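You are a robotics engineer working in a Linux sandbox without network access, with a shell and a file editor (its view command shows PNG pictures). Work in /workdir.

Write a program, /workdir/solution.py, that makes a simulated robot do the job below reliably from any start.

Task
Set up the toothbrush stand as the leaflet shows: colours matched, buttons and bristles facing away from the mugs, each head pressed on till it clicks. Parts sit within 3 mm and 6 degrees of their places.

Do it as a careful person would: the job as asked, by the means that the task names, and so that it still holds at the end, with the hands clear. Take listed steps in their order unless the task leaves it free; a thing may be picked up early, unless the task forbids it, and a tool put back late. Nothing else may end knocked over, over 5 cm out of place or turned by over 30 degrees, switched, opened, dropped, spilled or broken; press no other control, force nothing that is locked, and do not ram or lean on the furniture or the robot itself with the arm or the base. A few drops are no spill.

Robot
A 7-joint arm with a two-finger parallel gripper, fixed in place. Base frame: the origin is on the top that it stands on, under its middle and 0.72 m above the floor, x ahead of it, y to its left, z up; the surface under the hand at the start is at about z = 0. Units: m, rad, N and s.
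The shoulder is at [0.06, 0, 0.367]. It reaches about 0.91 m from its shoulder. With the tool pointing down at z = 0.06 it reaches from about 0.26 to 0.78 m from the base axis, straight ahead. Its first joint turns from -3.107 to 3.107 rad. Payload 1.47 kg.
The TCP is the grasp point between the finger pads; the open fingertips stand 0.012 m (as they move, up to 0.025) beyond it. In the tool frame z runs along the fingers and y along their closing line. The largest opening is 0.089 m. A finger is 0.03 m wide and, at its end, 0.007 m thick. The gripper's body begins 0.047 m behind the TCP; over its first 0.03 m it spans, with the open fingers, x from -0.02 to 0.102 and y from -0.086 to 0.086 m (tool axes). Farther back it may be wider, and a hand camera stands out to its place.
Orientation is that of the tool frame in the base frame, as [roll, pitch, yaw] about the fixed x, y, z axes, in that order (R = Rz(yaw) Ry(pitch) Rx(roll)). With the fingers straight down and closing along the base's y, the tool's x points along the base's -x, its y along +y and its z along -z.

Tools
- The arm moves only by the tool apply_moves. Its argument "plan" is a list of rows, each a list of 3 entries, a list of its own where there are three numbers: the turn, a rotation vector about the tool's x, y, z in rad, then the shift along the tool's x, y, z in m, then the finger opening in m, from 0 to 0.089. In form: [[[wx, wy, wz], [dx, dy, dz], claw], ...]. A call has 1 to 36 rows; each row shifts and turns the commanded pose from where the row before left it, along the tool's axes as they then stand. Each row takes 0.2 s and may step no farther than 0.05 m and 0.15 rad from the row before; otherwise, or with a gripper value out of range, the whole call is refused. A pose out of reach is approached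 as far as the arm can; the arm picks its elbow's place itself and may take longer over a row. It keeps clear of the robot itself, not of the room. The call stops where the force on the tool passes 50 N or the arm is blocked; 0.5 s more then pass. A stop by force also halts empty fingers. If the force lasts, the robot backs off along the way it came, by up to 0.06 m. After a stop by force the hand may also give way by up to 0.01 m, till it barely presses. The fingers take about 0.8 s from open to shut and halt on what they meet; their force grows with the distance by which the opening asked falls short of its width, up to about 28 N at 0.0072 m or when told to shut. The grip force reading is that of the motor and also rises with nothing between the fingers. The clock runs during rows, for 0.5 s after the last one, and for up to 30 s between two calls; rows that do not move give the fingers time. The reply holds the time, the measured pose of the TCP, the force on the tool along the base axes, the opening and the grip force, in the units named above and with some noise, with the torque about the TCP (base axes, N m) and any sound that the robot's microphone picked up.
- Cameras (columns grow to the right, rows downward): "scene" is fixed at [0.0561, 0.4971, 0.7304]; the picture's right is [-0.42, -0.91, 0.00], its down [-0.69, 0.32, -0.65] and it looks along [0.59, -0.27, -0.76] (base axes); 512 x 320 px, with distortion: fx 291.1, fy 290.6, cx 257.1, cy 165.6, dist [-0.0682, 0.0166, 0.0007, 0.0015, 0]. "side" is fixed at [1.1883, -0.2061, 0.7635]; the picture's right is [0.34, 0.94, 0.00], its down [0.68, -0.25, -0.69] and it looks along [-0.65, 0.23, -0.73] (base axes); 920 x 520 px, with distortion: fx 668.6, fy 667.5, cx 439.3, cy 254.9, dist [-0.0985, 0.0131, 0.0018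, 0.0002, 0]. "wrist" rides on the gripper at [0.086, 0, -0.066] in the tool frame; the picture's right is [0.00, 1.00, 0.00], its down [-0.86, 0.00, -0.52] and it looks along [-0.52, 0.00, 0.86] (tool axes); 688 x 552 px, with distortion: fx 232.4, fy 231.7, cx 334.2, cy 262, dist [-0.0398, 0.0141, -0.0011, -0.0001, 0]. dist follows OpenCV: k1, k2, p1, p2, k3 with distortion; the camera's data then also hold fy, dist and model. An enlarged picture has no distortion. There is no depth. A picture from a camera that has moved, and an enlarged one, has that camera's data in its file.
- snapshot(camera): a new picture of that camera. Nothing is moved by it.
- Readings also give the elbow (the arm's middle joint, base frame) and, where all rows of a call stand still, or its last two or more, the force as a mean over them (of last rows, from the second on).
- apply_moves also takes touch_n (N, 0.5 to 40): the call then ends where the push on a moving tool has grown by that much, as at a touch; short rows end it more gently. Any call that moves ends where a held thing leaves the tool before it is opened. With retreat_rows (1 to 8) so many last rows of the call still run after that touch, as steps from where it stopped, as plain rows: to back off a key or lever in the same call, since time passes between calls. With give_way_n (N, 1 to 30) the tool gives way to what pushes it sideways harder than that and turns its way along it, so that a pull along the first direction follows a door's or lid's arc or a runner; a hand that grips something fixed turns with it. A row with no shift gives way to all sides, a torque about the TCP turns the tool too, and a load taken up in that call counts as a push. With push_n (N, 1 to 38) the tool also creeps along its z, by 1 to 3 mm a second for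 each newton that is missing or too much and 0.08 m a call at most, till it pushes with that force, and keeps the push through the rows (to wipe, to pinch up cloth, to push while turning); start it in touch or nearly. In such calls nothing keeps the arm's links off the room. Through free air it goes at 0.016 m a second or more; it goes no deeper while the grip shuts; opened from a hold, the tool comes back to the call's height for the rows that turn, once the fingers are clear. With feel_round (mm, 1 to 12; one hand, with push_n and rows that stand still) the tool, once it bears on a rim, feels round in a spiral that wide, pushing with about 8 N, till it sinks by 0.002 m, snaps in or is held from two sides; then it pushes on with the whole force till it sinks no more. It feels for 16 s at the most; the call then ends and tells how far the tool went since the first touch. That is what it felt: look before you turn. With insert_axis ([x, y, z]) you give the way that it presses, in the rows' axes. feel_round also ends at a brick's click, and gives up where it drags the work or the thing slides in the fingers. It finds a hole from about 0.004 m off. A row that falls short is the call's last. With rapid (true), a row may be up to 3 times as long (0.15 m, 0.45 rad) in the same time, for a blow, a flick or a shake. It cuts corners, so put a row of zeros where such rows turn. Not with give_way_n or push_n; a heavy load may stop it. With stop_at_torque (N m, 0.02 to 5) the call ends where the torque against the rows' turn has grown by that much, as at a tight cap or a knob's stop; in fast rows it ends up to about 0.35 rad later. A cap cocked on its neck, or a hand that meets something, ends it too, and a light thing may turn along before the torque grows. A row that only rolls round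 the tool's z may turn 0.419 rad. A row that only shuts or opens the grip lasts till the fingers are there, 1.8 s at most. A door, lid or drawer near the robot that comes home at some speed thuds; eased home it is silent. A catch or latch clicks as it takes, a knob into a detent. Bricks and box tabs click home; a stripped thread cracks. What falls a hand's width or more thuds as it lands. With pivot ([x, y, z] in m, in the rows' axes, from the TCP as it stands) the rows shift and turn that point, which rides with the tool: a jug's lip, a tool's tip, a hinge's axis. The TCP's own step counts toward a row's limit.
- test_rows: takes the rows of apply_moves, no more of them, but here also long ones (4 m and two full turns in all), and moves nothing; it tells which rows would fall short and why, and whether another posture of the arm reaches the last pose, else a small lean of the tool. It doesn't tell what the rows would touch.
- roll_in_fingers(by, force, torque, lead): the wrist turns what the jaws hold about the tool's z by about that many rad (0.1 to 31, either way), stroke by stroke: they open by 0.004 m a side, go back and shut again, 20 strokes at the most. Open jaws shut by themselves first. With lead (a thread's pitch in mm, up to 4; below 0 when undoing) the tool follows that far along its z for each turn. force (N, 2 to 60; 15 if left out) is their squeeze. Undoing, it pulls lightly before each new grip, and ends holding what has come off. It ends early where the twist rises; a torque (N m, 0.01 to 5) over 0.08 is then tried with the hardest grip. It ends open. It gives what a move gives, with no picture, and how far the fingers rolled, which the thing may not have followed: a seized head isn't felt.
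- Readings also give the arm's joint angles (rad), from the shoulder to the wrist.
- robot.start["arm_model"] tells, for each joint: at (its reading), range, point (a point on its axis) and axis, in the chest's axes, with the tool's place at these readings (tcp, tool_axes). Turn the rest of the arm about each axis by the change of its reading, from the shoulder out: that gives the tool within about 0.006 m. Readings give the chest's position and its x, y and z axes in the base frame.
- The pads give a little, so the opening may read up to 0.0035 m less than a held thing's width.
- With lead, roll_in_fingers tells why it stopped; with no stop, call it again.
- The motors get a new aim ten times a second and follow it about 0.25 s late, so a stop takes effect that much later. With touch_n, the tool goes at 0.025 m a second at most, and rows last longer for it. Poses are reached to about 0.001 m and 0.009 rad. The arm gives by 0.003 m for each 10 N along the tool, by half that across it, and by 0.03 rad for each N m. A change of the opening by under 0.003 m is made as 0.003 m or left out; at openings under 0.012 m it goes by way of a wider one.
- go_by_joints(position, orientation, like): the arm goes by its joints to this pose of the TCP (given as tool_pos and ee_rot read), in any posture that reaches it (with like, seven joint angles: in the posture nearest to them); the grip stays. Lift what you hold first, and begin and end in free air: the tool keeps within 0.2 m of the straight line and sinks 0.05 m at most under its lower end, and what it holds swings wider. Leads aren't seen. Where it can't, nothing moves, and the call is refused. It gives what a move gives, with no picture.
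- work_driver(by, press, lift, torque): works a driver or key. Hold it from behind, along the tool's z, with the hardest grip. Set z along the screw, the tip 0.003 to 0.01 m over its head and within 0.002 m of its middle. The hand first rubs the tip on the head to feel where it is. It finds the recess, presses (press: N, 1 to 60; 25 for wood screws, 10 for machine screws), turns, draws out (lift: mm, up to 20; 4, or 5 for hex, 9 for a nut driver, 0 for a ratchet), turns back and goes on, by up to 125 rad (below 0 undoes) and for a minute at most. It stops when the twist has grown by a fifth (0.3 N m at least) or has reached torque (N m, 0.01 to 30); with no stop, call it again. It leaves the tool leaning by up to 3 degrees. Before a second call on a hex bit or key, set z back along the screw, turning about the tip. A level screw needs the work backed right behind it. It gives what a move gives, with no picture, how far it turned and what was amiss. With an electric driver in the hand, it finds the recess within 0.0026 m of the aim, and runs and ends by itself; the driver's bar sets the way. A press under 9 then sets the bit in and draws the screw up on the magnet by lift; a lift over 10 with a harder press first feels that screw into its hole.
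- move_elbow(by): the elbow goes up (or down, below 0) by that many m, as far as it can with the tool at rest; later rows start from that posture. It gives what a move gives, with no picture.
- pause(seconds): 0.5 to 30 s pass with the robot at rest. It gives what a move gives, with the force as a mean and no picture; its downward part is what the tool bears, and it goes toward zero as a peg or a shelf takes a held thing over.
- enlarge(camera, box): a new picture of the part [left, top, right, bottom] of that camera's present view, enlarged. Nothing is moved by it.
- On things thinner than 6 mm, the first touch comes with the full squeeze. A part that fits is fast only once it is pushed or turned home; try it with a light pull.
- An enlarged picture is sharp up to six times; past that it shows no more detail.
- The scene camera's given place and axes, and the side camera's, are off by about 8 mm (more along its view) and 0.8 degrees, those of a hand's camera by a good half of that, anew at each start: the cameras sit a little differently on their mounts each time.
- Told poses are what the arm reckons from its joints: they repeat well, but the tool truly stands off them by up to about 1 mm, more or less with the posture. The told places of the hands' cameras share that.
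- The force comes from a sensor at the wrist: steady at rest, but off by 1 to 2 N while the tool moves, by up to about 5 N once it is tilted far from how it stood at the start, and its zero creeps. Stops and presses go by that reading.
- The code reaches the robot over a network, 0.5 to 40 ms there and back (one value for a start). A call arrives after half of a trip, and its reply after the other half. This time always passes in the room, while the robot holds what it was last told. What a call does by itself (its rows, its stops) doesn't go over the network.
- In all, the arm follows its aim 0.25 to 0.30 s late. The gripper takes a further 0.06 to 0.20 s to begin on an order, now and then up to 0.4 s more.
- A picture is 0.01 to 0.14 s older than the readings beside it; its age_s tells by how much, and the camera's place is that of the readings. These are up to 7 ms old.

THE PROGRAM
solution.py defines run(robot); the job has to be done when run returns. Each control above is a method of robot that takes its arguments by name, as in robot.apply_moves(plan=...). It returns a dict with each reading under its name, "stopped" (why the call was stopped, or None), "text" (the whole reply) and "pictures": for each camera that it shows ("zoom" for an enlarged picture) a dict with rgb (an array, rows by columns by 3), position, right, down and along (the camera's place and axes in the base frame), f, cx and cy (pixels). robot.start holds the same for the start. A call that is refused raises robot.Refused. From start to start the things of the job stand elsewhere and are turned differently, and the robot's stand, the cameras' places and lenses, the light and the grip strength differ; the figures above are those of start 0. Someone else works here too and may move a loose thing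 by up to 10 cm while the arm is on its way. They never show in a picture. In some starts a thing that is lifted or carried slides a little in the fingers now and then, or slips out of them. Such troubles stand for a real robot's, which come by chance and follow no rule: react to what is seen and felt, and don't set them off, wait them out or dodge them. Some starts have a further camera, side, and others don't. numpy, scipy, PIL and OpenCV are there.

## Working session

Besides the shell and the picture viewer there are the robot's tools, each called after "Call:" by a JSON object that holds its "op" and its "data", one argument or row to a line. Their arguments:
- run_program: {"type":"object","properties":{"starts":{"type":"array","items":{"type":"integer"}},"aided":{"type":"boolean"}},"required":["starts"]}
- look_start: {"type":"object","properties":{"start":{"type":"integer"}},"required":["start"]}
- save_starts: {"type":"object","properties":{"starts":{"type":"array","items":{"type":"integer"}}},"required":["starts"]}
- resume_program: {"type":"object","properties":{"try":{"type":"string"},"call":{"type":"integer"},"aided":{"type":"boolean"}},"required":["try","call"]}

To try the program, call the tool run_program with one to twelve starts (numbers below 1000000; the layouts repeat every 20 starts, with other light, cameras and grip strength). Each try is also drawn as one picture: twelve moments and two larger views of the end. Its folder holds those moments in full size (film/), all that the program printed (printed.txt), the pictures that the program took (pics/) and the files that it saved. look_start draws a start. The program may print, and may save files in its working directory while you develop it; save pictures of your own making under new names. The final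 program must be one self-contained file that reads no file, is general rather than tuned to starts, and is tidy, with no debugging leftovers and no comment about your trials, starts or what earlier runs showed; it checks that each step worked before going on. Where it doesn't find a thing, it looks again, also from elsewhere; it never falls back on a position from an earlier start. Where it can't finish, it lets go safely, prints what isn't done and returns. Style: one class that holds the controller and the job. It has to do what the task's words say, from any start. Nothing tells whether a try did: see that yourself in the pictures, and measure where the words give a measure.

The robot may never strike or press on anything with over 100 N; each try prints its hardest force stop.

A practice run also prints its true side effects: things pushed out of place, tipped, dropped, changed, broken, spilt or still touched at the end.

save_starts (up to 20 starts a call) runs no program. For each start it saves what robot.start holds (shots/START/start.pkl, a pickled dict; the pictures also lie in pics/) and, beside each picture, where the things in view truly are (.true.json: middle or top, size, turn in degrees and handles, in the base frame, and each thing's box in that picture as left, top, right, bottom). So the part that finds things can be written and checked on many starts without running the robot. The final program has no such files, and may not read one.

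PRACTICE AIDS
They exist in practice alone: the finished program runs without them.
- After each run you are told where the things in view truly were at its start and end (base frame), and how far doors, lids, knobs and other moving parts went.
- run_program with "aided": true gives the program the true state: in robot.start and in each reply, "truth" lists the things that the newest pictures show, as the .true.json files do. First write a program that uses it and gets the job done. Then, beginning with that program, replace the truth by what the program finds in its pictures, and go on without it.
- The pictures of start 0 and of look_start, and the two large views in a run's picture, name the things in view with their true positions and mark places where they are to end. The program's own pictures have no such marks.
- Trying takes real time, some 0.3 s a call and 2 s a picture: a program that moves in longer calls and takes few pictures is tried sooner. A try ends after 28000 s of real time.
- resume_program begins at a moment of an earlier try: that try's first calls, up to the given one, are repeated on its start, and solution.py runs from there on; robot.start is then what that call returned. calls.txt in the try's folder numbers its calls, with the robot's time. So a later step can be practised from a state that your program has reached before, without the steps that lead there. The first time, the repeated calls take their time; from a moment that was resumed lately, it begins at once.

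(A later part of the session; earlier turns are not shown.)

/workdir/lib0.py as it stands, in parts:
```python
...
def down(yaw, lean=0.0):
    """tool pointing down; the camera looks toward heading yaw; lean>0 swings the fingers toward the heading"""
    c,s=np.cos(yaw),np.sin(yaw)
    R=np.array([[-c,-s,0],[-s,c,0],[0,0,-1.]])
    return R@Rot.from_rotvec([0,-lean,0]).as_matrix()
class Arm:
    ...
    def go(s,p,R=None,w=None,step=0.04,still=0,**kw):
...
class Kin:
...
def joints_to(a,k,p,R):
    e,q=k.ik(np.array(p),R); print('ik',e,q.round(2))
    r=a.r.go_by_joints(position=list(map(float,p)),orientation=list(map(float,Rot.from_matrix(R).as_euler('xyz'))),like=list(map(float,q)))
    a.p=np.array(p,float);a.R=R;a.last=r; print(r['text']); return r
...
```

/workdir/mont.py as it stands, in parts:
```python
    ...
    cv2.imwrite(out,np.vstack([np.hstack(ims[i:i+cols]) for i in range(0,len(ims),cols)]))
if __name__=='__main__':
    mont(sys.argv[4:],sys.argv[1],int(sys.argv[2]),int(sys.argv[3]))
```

```bash
cd /workdir; ls runs/005_start0/pics | grep png | tr '\n' ' '; cd runs/005_start0/pics; python3 - <<'E'
import cv2,glob,numpy as np
f=sorted(glob.glob('*_zoom.png'))
ims=[cv2.imread(x)[::-1,::-1] for x in f[:5]]
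print([i.shape for i in ims])
cv2.imwrite('/workdir/v/l0.png',ims[0])
cv2.imwrite('/workdir/v/l1.png',np.vstack([np.hstack([ims[4],ims[3]]),np.hstack([ims[2],ims[1]])]))
E
```

```text
000_scene.png 000_side.png 000_wrist.png 005_wrist.png 006_zoom.png 007_zoom.png 008_zoom.png 009_zoom.png 010_zoom.png 012_wrist.png 013_zoom.png 017_wrist.png 018_zoom.png 019_zoom.png 021_wrist.png 022_zoom.png 026_wrist.png 027_zoom.png 030_wrist.png 031_zoom.png 032_zoom.png [(548, 688, 3), (548, 688, 3), (548, 688, 3), (548, 688, 3), (548, 688, 3)]
```

View /workdir/v/l1.png

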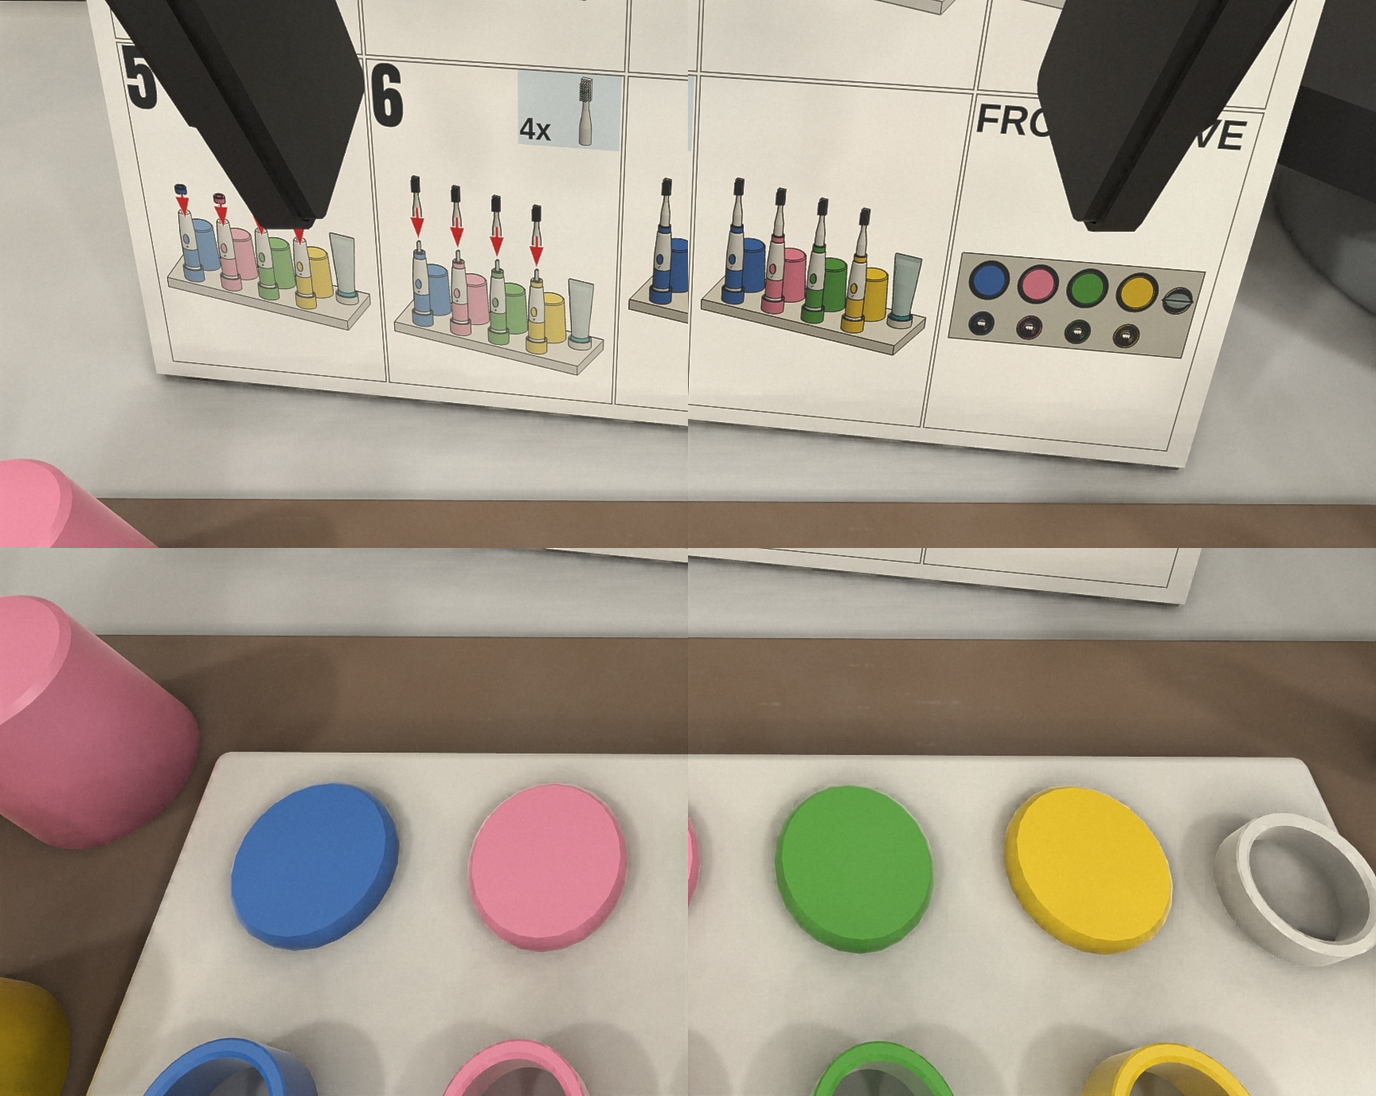

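```bash
cd /workdir/runs/005_start0/pics; python3 - <<'E'
import cv2,glob,numpy as np
def L(n):
    i=cv2.imread(glob.glob(f'{n:03d}_*.png')[0])[::-1,::-1]
    return np.pad(i,((0,552-i.shape[0]),(0,688-i.shape[1]),(0,0)))
cv2.imwrite('/workdir/v/p1.png',np.vstack([np.hstack([L(12),L(13),L(17)]),np.hstack([L(18),L(19),L(21)])]))
cv2.imwrite('/workdir/v/p2.png',np.vstack([np.hstack([L(22),L(26),L(27)]),np.hstack([L(30),L(31),L(32)])]))
E
```

```text
(no output)
```

View /workdir/v/p1.png

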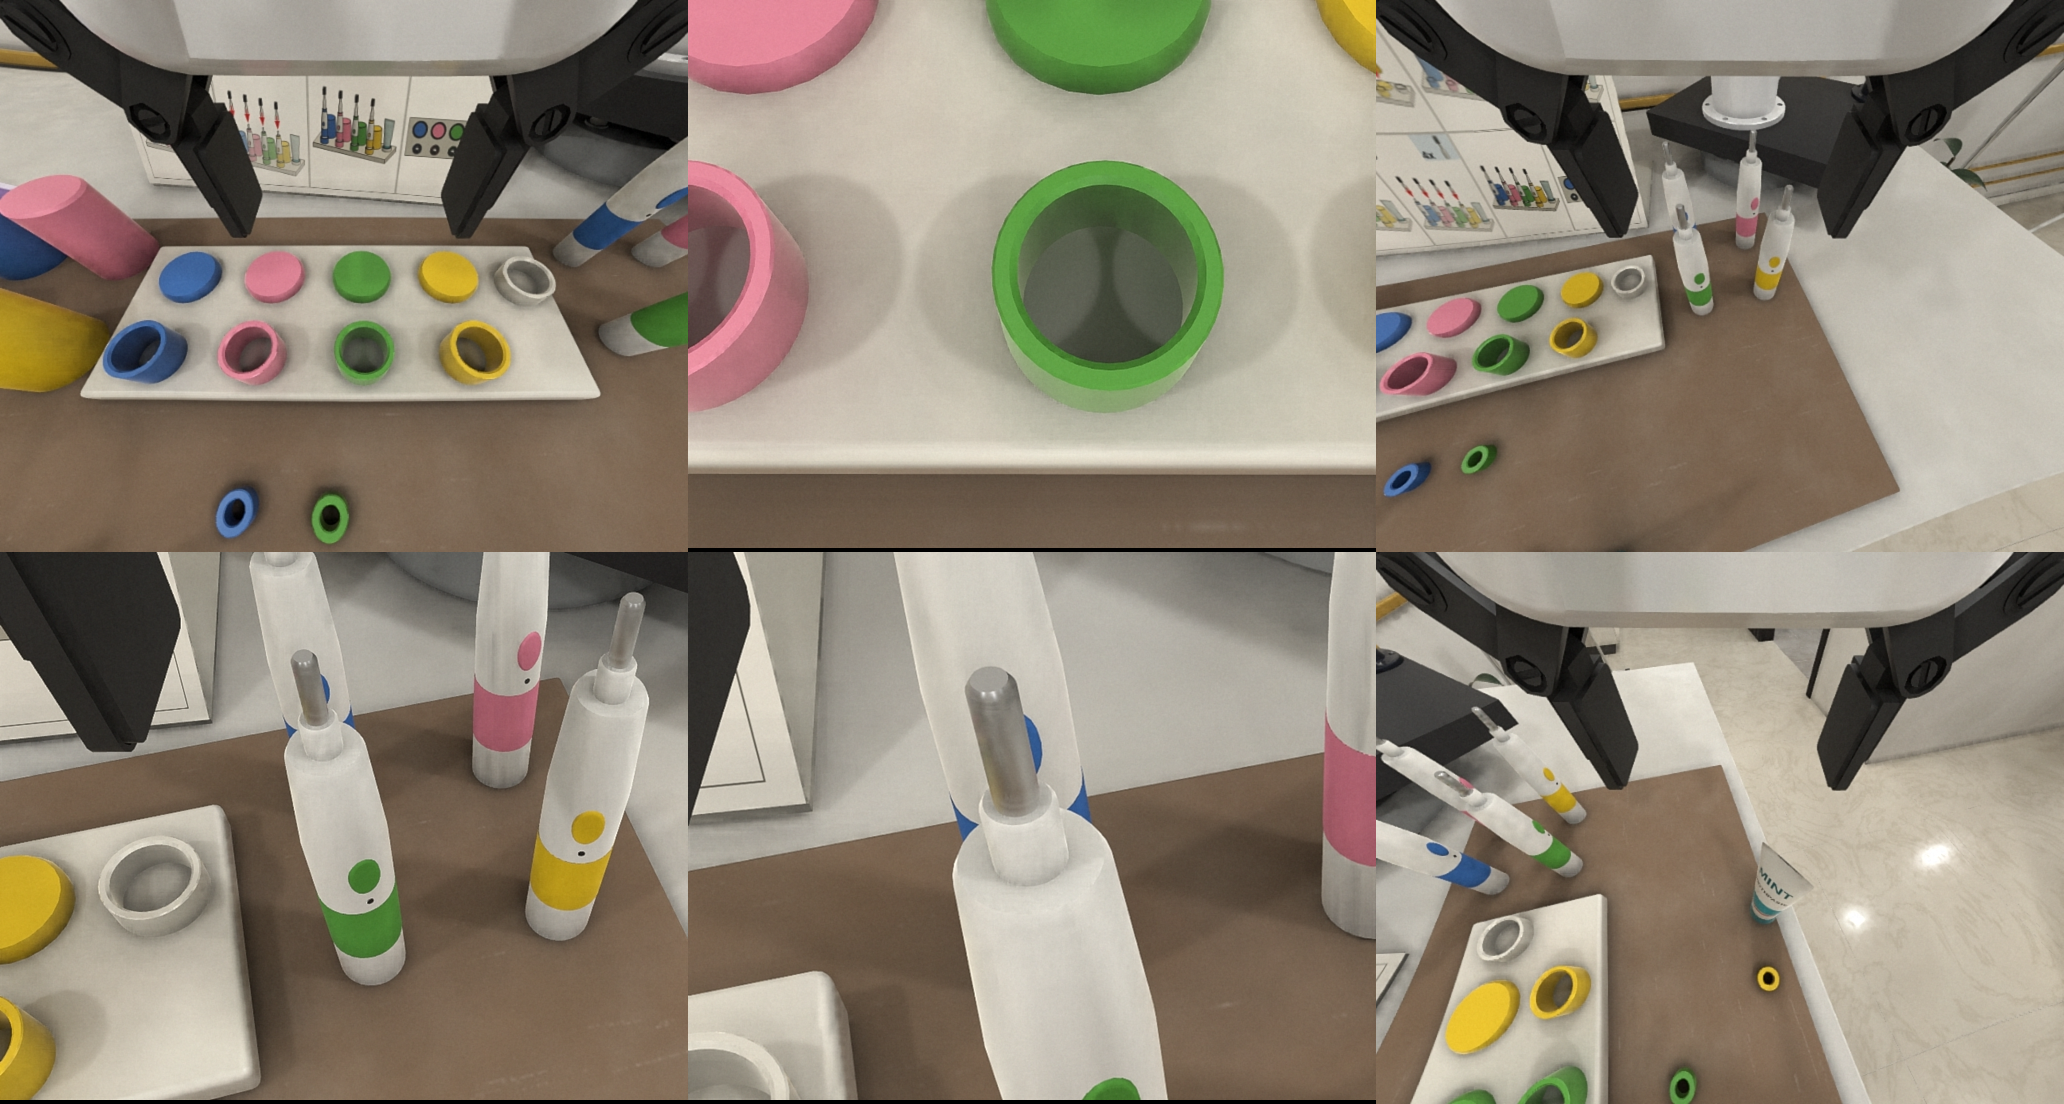

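View /workdir/v/p2.png

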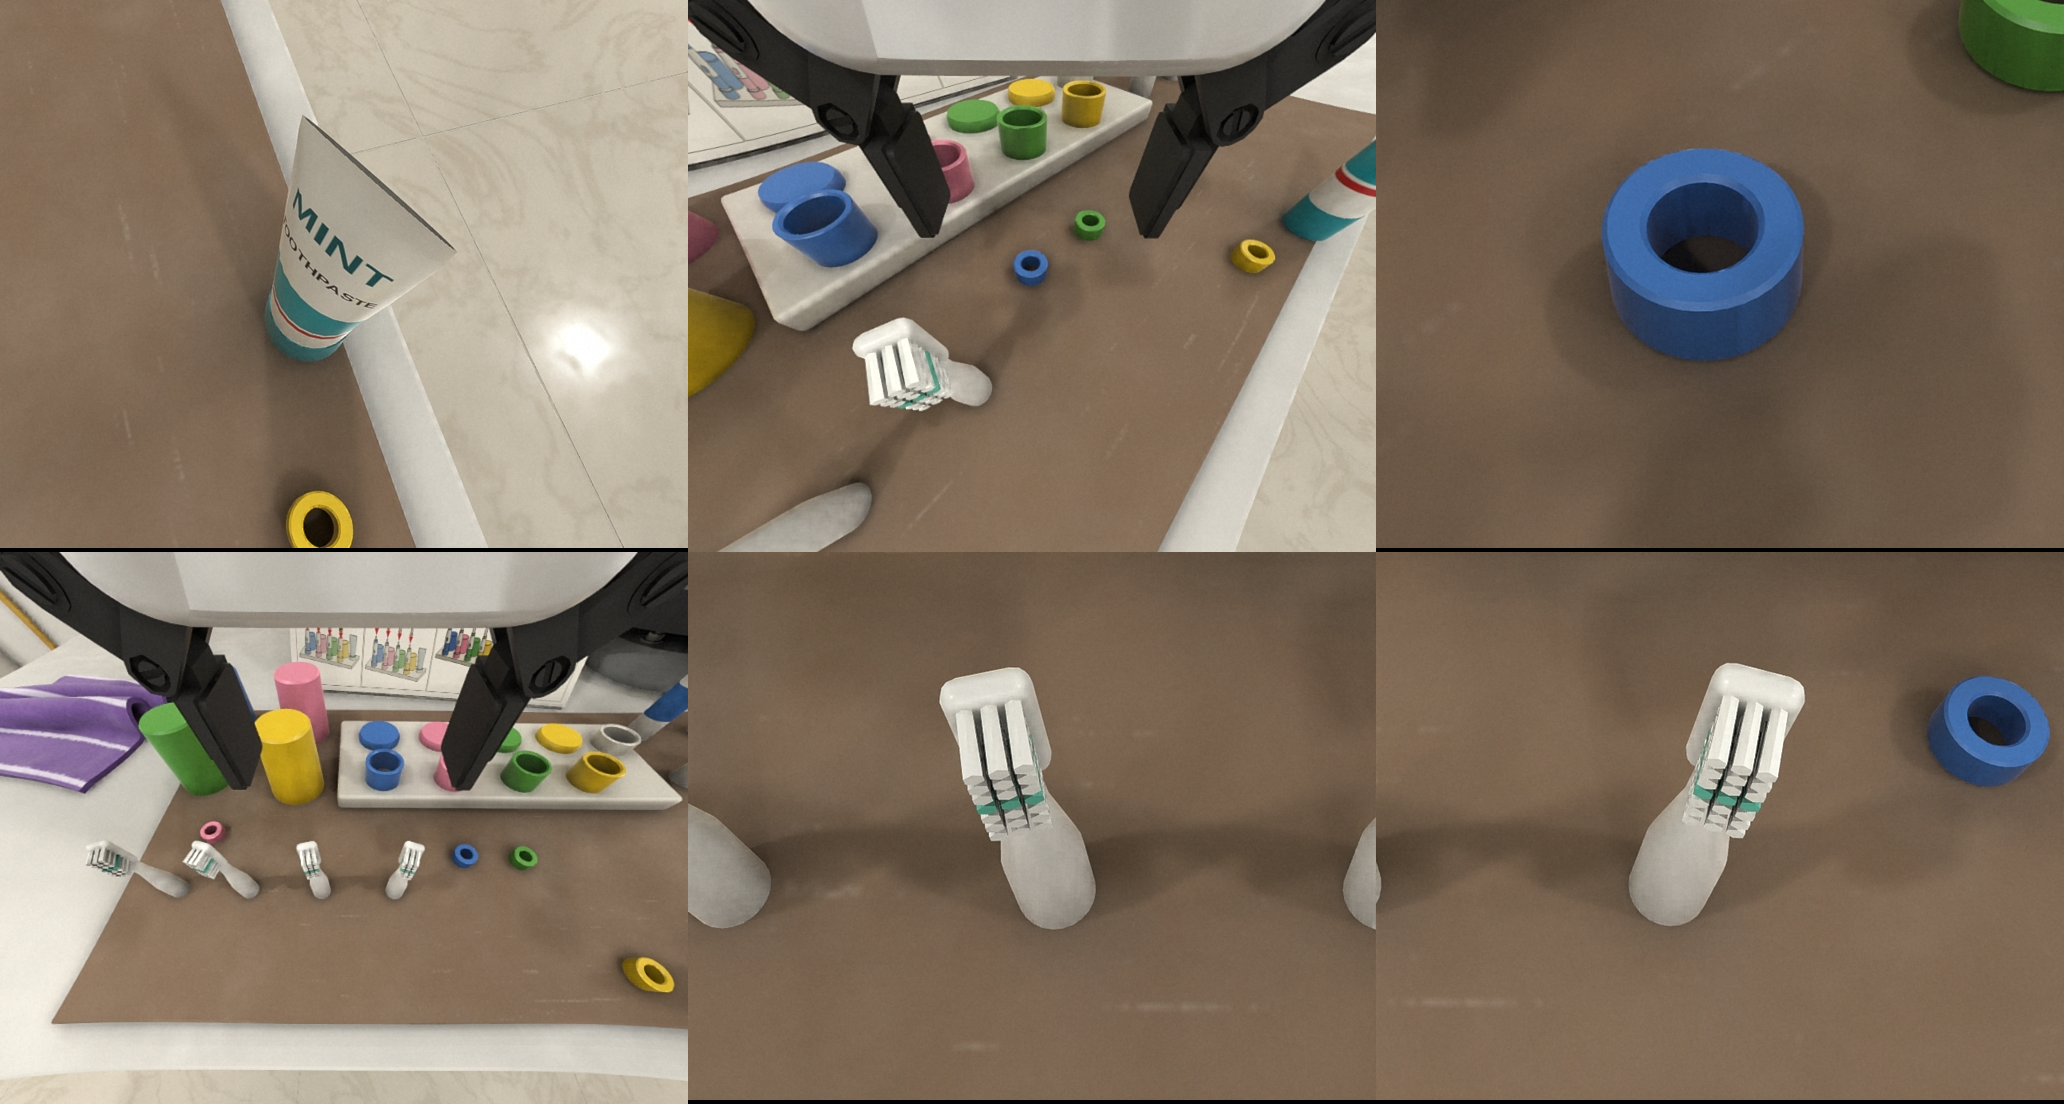

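```bash
cd /workdir; python3 - <<'E'
import json,glob,collections
S=collections.defaultdict(set)
for f in glob.glob('shots/*/pics/*.true.json'):
    for t in json.load(open(f))['things']:
        S[t['name'].split()[-1]].add((tuple(t['size']),tuple(t['foot_top_z']),t['tilt']))
print(S)
E
sed -i 's/; print(r\[.text.\]); return r/; return r/; s/; print(.ik.,e,q.round(2))//' lib0.py
cat >> lib0.py <<'E'
def view(a,target,heading,lean,dist,half=None,full=False,tag=''):
    """camera axis through target"""
    R=down(np.radians(heading),lean); ax=R@np.array([-0.515,0,0.857])
    c=np.array(target)-dist*ax
    r=a.go(c-R@np.array([0.086,0,-0.066]),R,still=1)
    if r['stopped']: print('STOP',tag,r['stopped'])
    if full: a.r.snapshot(camera='wrist')
    if half: a.r.enlarge(camera='wrist',box=[int(334-half*1.25),int(262-half),int(334+half*1.25),int(262+half)])
E
cat lib0.py > solution.py; cat >> solution.py <<'E'
def run(robot):
    a=Arm(robot); k=Kin(robot.start)
    r=a.go([0.52,-0.05,0.36])
    joints_to(a,k,[0.52,-0.05,0.36],down(np.radians(-135),0.0))
    view(a,[0.30,-0.27,0.14],-135,0.5,0.30,half=150)
    for box in ([200,130,350,250],[330,130,480,250],[200,230,350,350],[330,230,480,350]):
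        robot.enlarge(camera='wrist',box=box)
    S=[0.49,-0.08,0.03]
    for h,l,d in [(-135,0,0.3),(-135,0.4,0.27),(-135,-0.4,0.36),(-90,0,0.3),(-60,0,0.34),(-135,0,0.34),(180,0,0.3),(180,-0.4,0.36),(180,0.35,0.3),(135,0,0.3),(90,0,0.34),(50,0,0.36)]:
        view(a,S,h,l,d,half=110,full=True)
    a.go([0.55,0.1,0.3],down(np.radians(150)))
    a.go([0.55,0.1,0.3],down(np.radians(-135)))
    # handle
    view(a,[0.339,0.099,0.11],-135,0.5,0.22,half=100)
    view(a,[0.339,0.099,0.14],-135,0.6,0.2,half=46)
    view(a,[0.339,0.099,0.06],-150,0.4,0.22,half=70)
    a.go([0.46,0.12,0.25],down(np.radians(-170),0.3))
    view(a,[0.339,0.099,0.11],170,0.5,0.22,half=100)
    view(a,[0.339,0.099,0.14],170,0.6,0.2,half=46)
    a.go([0.5,0.1,0.3],down(np.radians(150),0.0))
    # paste
    view(a,[0.563,0.171,0.07],72,0.4,0.22,half=90)
    a.go([0.55,0.15,0.3],down(np.radians(162),0.0))
    view(a,[0.563,0.171,0.07],162,0.2,0.22,half=90)
    a.go([0.55,0.15,0.3],down(np.radians(-108),0.0))
    view(a,[0.563,0.171,0.07],-108,0.3,0.22,half=90)
    a.go([0.6,0.0,0.3],down(np.radians(-108),0.0))
    # ring
    view(a,[0.605,-0.025,0.015],-108,0.0,0.18,half=46)
    view(a,[0.605,-0.025,0.015],180,0.0,0.18,half=46)
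    view(a,[0.605,-0.025,0.015],-60,0.3,0.2,half=46)
    # head
    view(a,[0.715,-0.09,0.05],-30,0.5,0.2,half=55)
    a.go([0.65,-0.05,0.22],down(np.radians(-80),0.3))
    view(a,[0.673,-0.048,0.05],-110,0.2,0.2,half=55)
    view(a,[0.715,-0.09,0.05],-80,0.5,0.2,half=55)
    a.go([0.62,-0.1,0.25],down(np.radians(-80),0.3))
    # mug
    view(a,[0.654,-0.201,0.045],-80,0.5,0.22,half=60)
    a.go([0.62,-0.1,0.25],down(np.radians(-110),0.0))
    view(a,[0.654,-0.201,0.045],-135,0.0,0.22,half=60)
    # hand
    a.go([0.62,-0.05,0.3],down(np.radians(170),0.0))
    for w in (0.089,0.05,0.027,0.012,0.0):
        r=a.go(a.p,w=w,still=4); print(w,r['gripper_width'],r['gripper_force'])
        robot.snapshot(camera='wrist')
        robot.enlarge(camera='side',box=[330,0,650,180])
    a.go([0.62,-0.05,0.3],down(np.radians(-100),0.0))
    robot.enlarge(camera='side',box=[330,0,650,180])
E
```

```text
defaultdict(<class 'set'>, {'mug': {((0.057, 0.056, 0.072), (0.008, 0.08), 0)}, 'handle': {((0.027, 0.027, 0.151), (0.008, 0.159), 0)}, 'ring': {((0.02, 0.019, 0.01), (0.008, 0.018), 0)}, 'toothpaste': {((0.044, 0.03, 0.12), (0.008, 0.128), 0)}, 'head': {((0.014, 0.018, 0.076), (0.008, 0.084), 0)}})
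```

Call:
{"op": "run_program", "data": {
  "starts": [0]
}}

```text
start 0: the program ran to its end; ended at 99 s after 104 calls; force stops 0; side effects: none; picture: runs/006_start0/film.png
truly, at the start (base frame, m): blue tooth mug middle [0.651, -0.332, 0.044], turned 136.0 degrees; blue toothbrush handle middle [0.279, 0.039, 0.084], turned 140.0 degrees; blue marker ring middle [0.605, -0.025, 0.013], turned 52.0 degrees; pink tooth mug middle [0.587, -0.268, 0.044], turned 136.0 degrees; pink toothbrush handle middle [0.223, 0.096, 0.084], turned 152.0 degrees; pink marker ring middle [0.751, -0.205, 0.013], turned 86.0 degrees; green tooth mug middle [0.718, -0.283, 0.044], turned 10.0 degrees; green toothbrush handle middle [0.339, 0.099, 0.084], turned 149.0 degrees; green marker ring middle [0.57, 0.013, 0.013], turned -138.0 degrees; yellow tooth mug middle [0.654, -0.201, 0.044], turned 133.0 degrees; yellow toothbrush handle middle [0.283, 0.156, 0.084], turned 118.0 degrees; yellow marker ring middle [0.595, 0.113, 0.013], turned -14.0 degrees; stand-up toothpaste middle [0.563, 0.171, 0.068], turned -18.0 degrees; brush head middle [0.8, -0.175, 0.046], turned 156.0 degrees; brush head middle [0.758, -0.133, 0.046], turned 121.0 degrees; brush head middle [0.715, -0.09, 0.046], turned 149.0 degrees
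truly, at the end (base frame, m): blue tooth mug middle [0.651, -0.332, 0.044], turned 136.0 degrees; blue toothbrush handle middle [0.279, 0.039, 0.084], turned 140.0 degrees; blue marker ring middle [0.605, -0.025, 0.013], turned 52.0 degrees; pink tooth mug middle [0.587, -0.268, 0.044], turned 136.0 degrees; pink toothbrush handle middle [0.223, 0.096, 0.084], turned 152.0 degrees; pink marker ring middle [0.751, -0.205, 0.013], turned 86.0 degrees; green tooth mug middle [0.718, -0.283, 0.044], turned 10.0 degrees; green toothbrush handle middle [0.339, 0.099, 0.084], turned 149.0 degrees; green marker ring middle [0.57, 0.013, 0.013], turned -138.0 degrees; yellow tooth mug middle [0.654, -0.201, 0.044], turned 133.0 degrees; yellow toothbrush handle middle [0.283, 0.156, 0.084], turned 118.0 degrees; yellow marker ring middle [0.595, 0.113, 0.013], turned -14.0 degrees; stand-up toothpaste middle [0.563, 0.171, 0.068], turned -18.0 degrees; brush head middle [0.8, -0.175, 0.046], turned 156.0 degrees; brush head middle [0.758, -0.133, 0.046], turned 121.0 degrees; brush head middle [0.715, -0.09, 0.046], turned 149.0 degrees
0.089 0.0888 0.1
0.05 0.05 0.1
0.027 0.0268 0.0
0.012 0.012 0.1
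0.0 0.0 22.7
```

```bash
cd /workdir; ls runs/006_start0/pics | grep png | tr '\n' ' '; cat > sheet.py <<'E'
import cv2,glob,numpy as np,sys
def sheet(run,ns,out,cols,w=688,flip=True):
    ims=[]
    for n in ns:
        f=glob.glob(f'{run}/pics/{n:03d}_*.png')[0]; i=cv2.imread(f)
        if flip and i.shape[1]==688: i=i[::-1,::-1]
        i=cv2.resize(i,(w,int(i.shape[0]*w/i.shape[1])),interpolation=cv2.INTER_AREA)
        cv2.putText(i,str(n),(4,18),0,0.6,(0,0,255),2)
        ims.append(i)
    H=max(i.shape[0] for i in ims); ims=[np.pad(i,((0,H-i.shape[0]),(0,0),(0,0))) for i in ims]
    while len(ims)%cols: ims.append(np.zeros_like(ims[0]))
    cv2.imwrite(out,np.vstack([np.hstack(ims[i:i+cols]) for i in range(0,len(ims),cols)]))
if __name__=='__main__':
    sheet(sys.argv[1],list(map(int,sys.argv[5:])),sys.argv[2],int(sys.argv[3]),int(sys.argv[4]))
E
python3 sheet.py runs/006_start0 v/a.png 2 688 9 8 7 6
```

```text
000_scene.png 000_side.png 000_wrist.png 005_zoom.png 006_zoom.png 007_zoom.png 008_zoom.png 009_zoom.png 011_wrist.png 012_zoom.png 015_wrist.png 016_zoom.png 018_wrist.png 019_zoom.png 021_wrist.png 022_zoom.png 025_wrist.png 026_zoom.png 028_wrist.png 029_zoom.png 031_wrist.png 032_zoom.png 035_wrist.png 036_zoom.png 038_wrist.png 039_zoom.png 041_wrist.png 042_zoom.png 045_wrist.png 046_zoom.png 048_wrist.png 049_zoom.png 054_zoom.png 057_zoom.png 059_zoom.png 062_zoom.png 064_zoom.png 068_zoom.png 072_zoom.png 076_zoom.png 079_zoom.png 082_zoom.png 084_zoom.png 087_zoom.png 090_zoom.png 093_zoom.png 096_zoom.png 100_zoom.png 104_wrist.png 105_zoom.png 107_wrist.png 108_zoom.png 110_wrist.png 111_zoom.png 114_wrist.png 115_zoom.png 117_wrist.png 118_zoom.png 120_zoom.png 
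```

View /workdir/v/a.png

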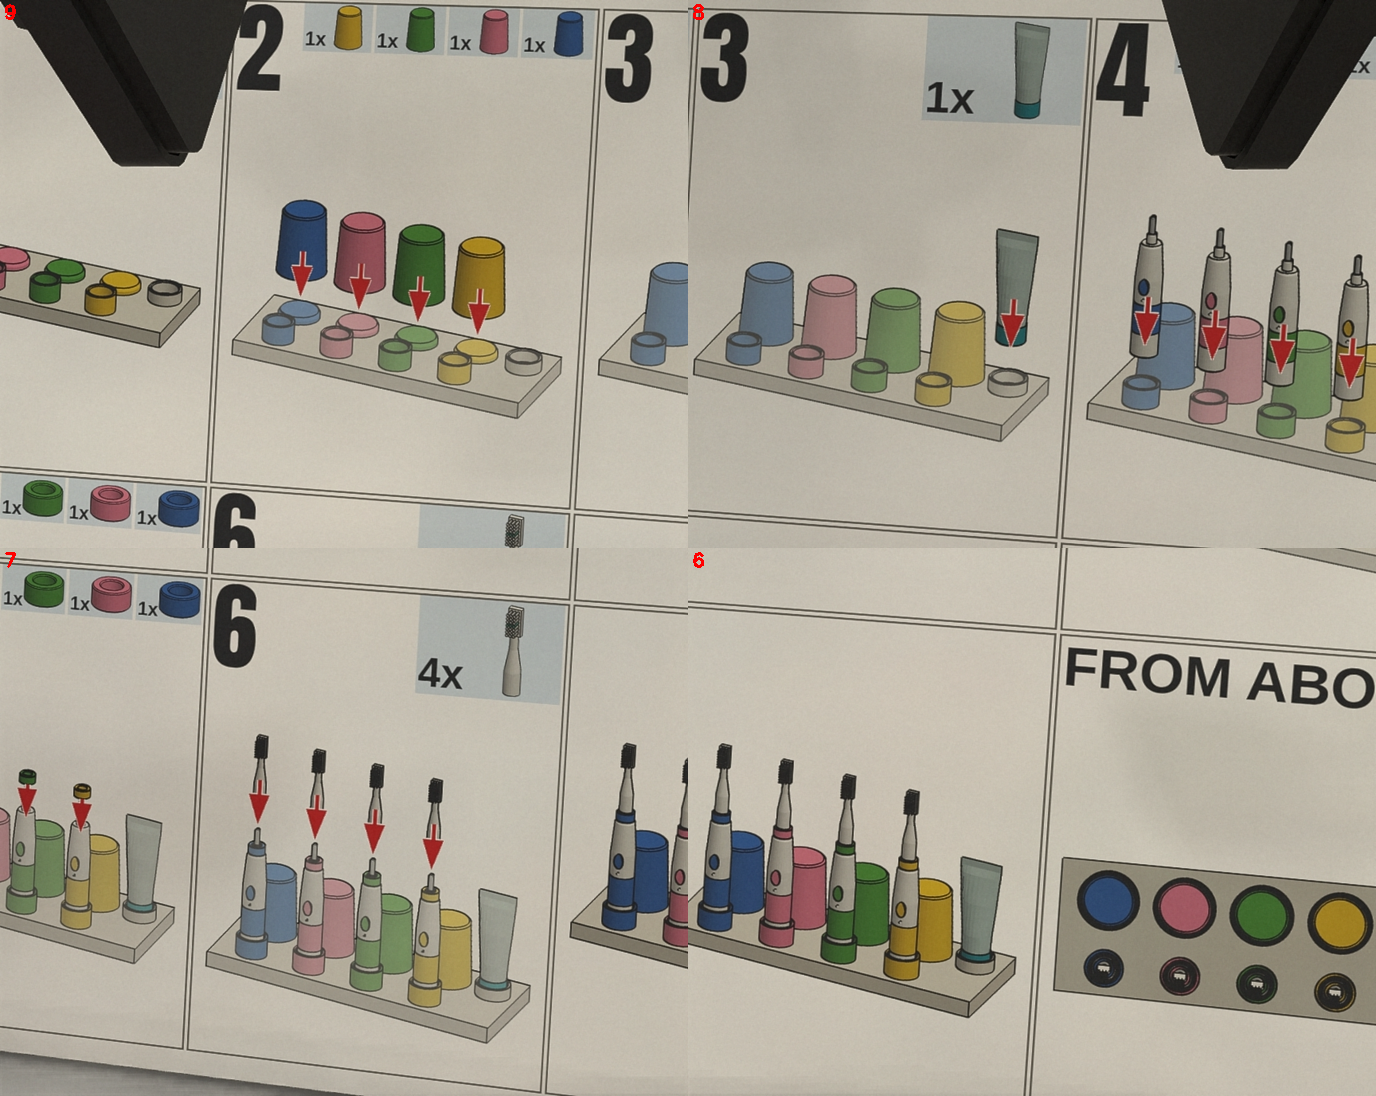

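```bash
cd /workdir; python3 sheet.py runs/006_start0 v/a.png 4 500 54 57 62 64 68 72 76 84 87 90 93 96; python3 sheet.py runs/006_start0 v/b.png 3 600 105 111 120 104 110 117
```

```text
(no output)
```

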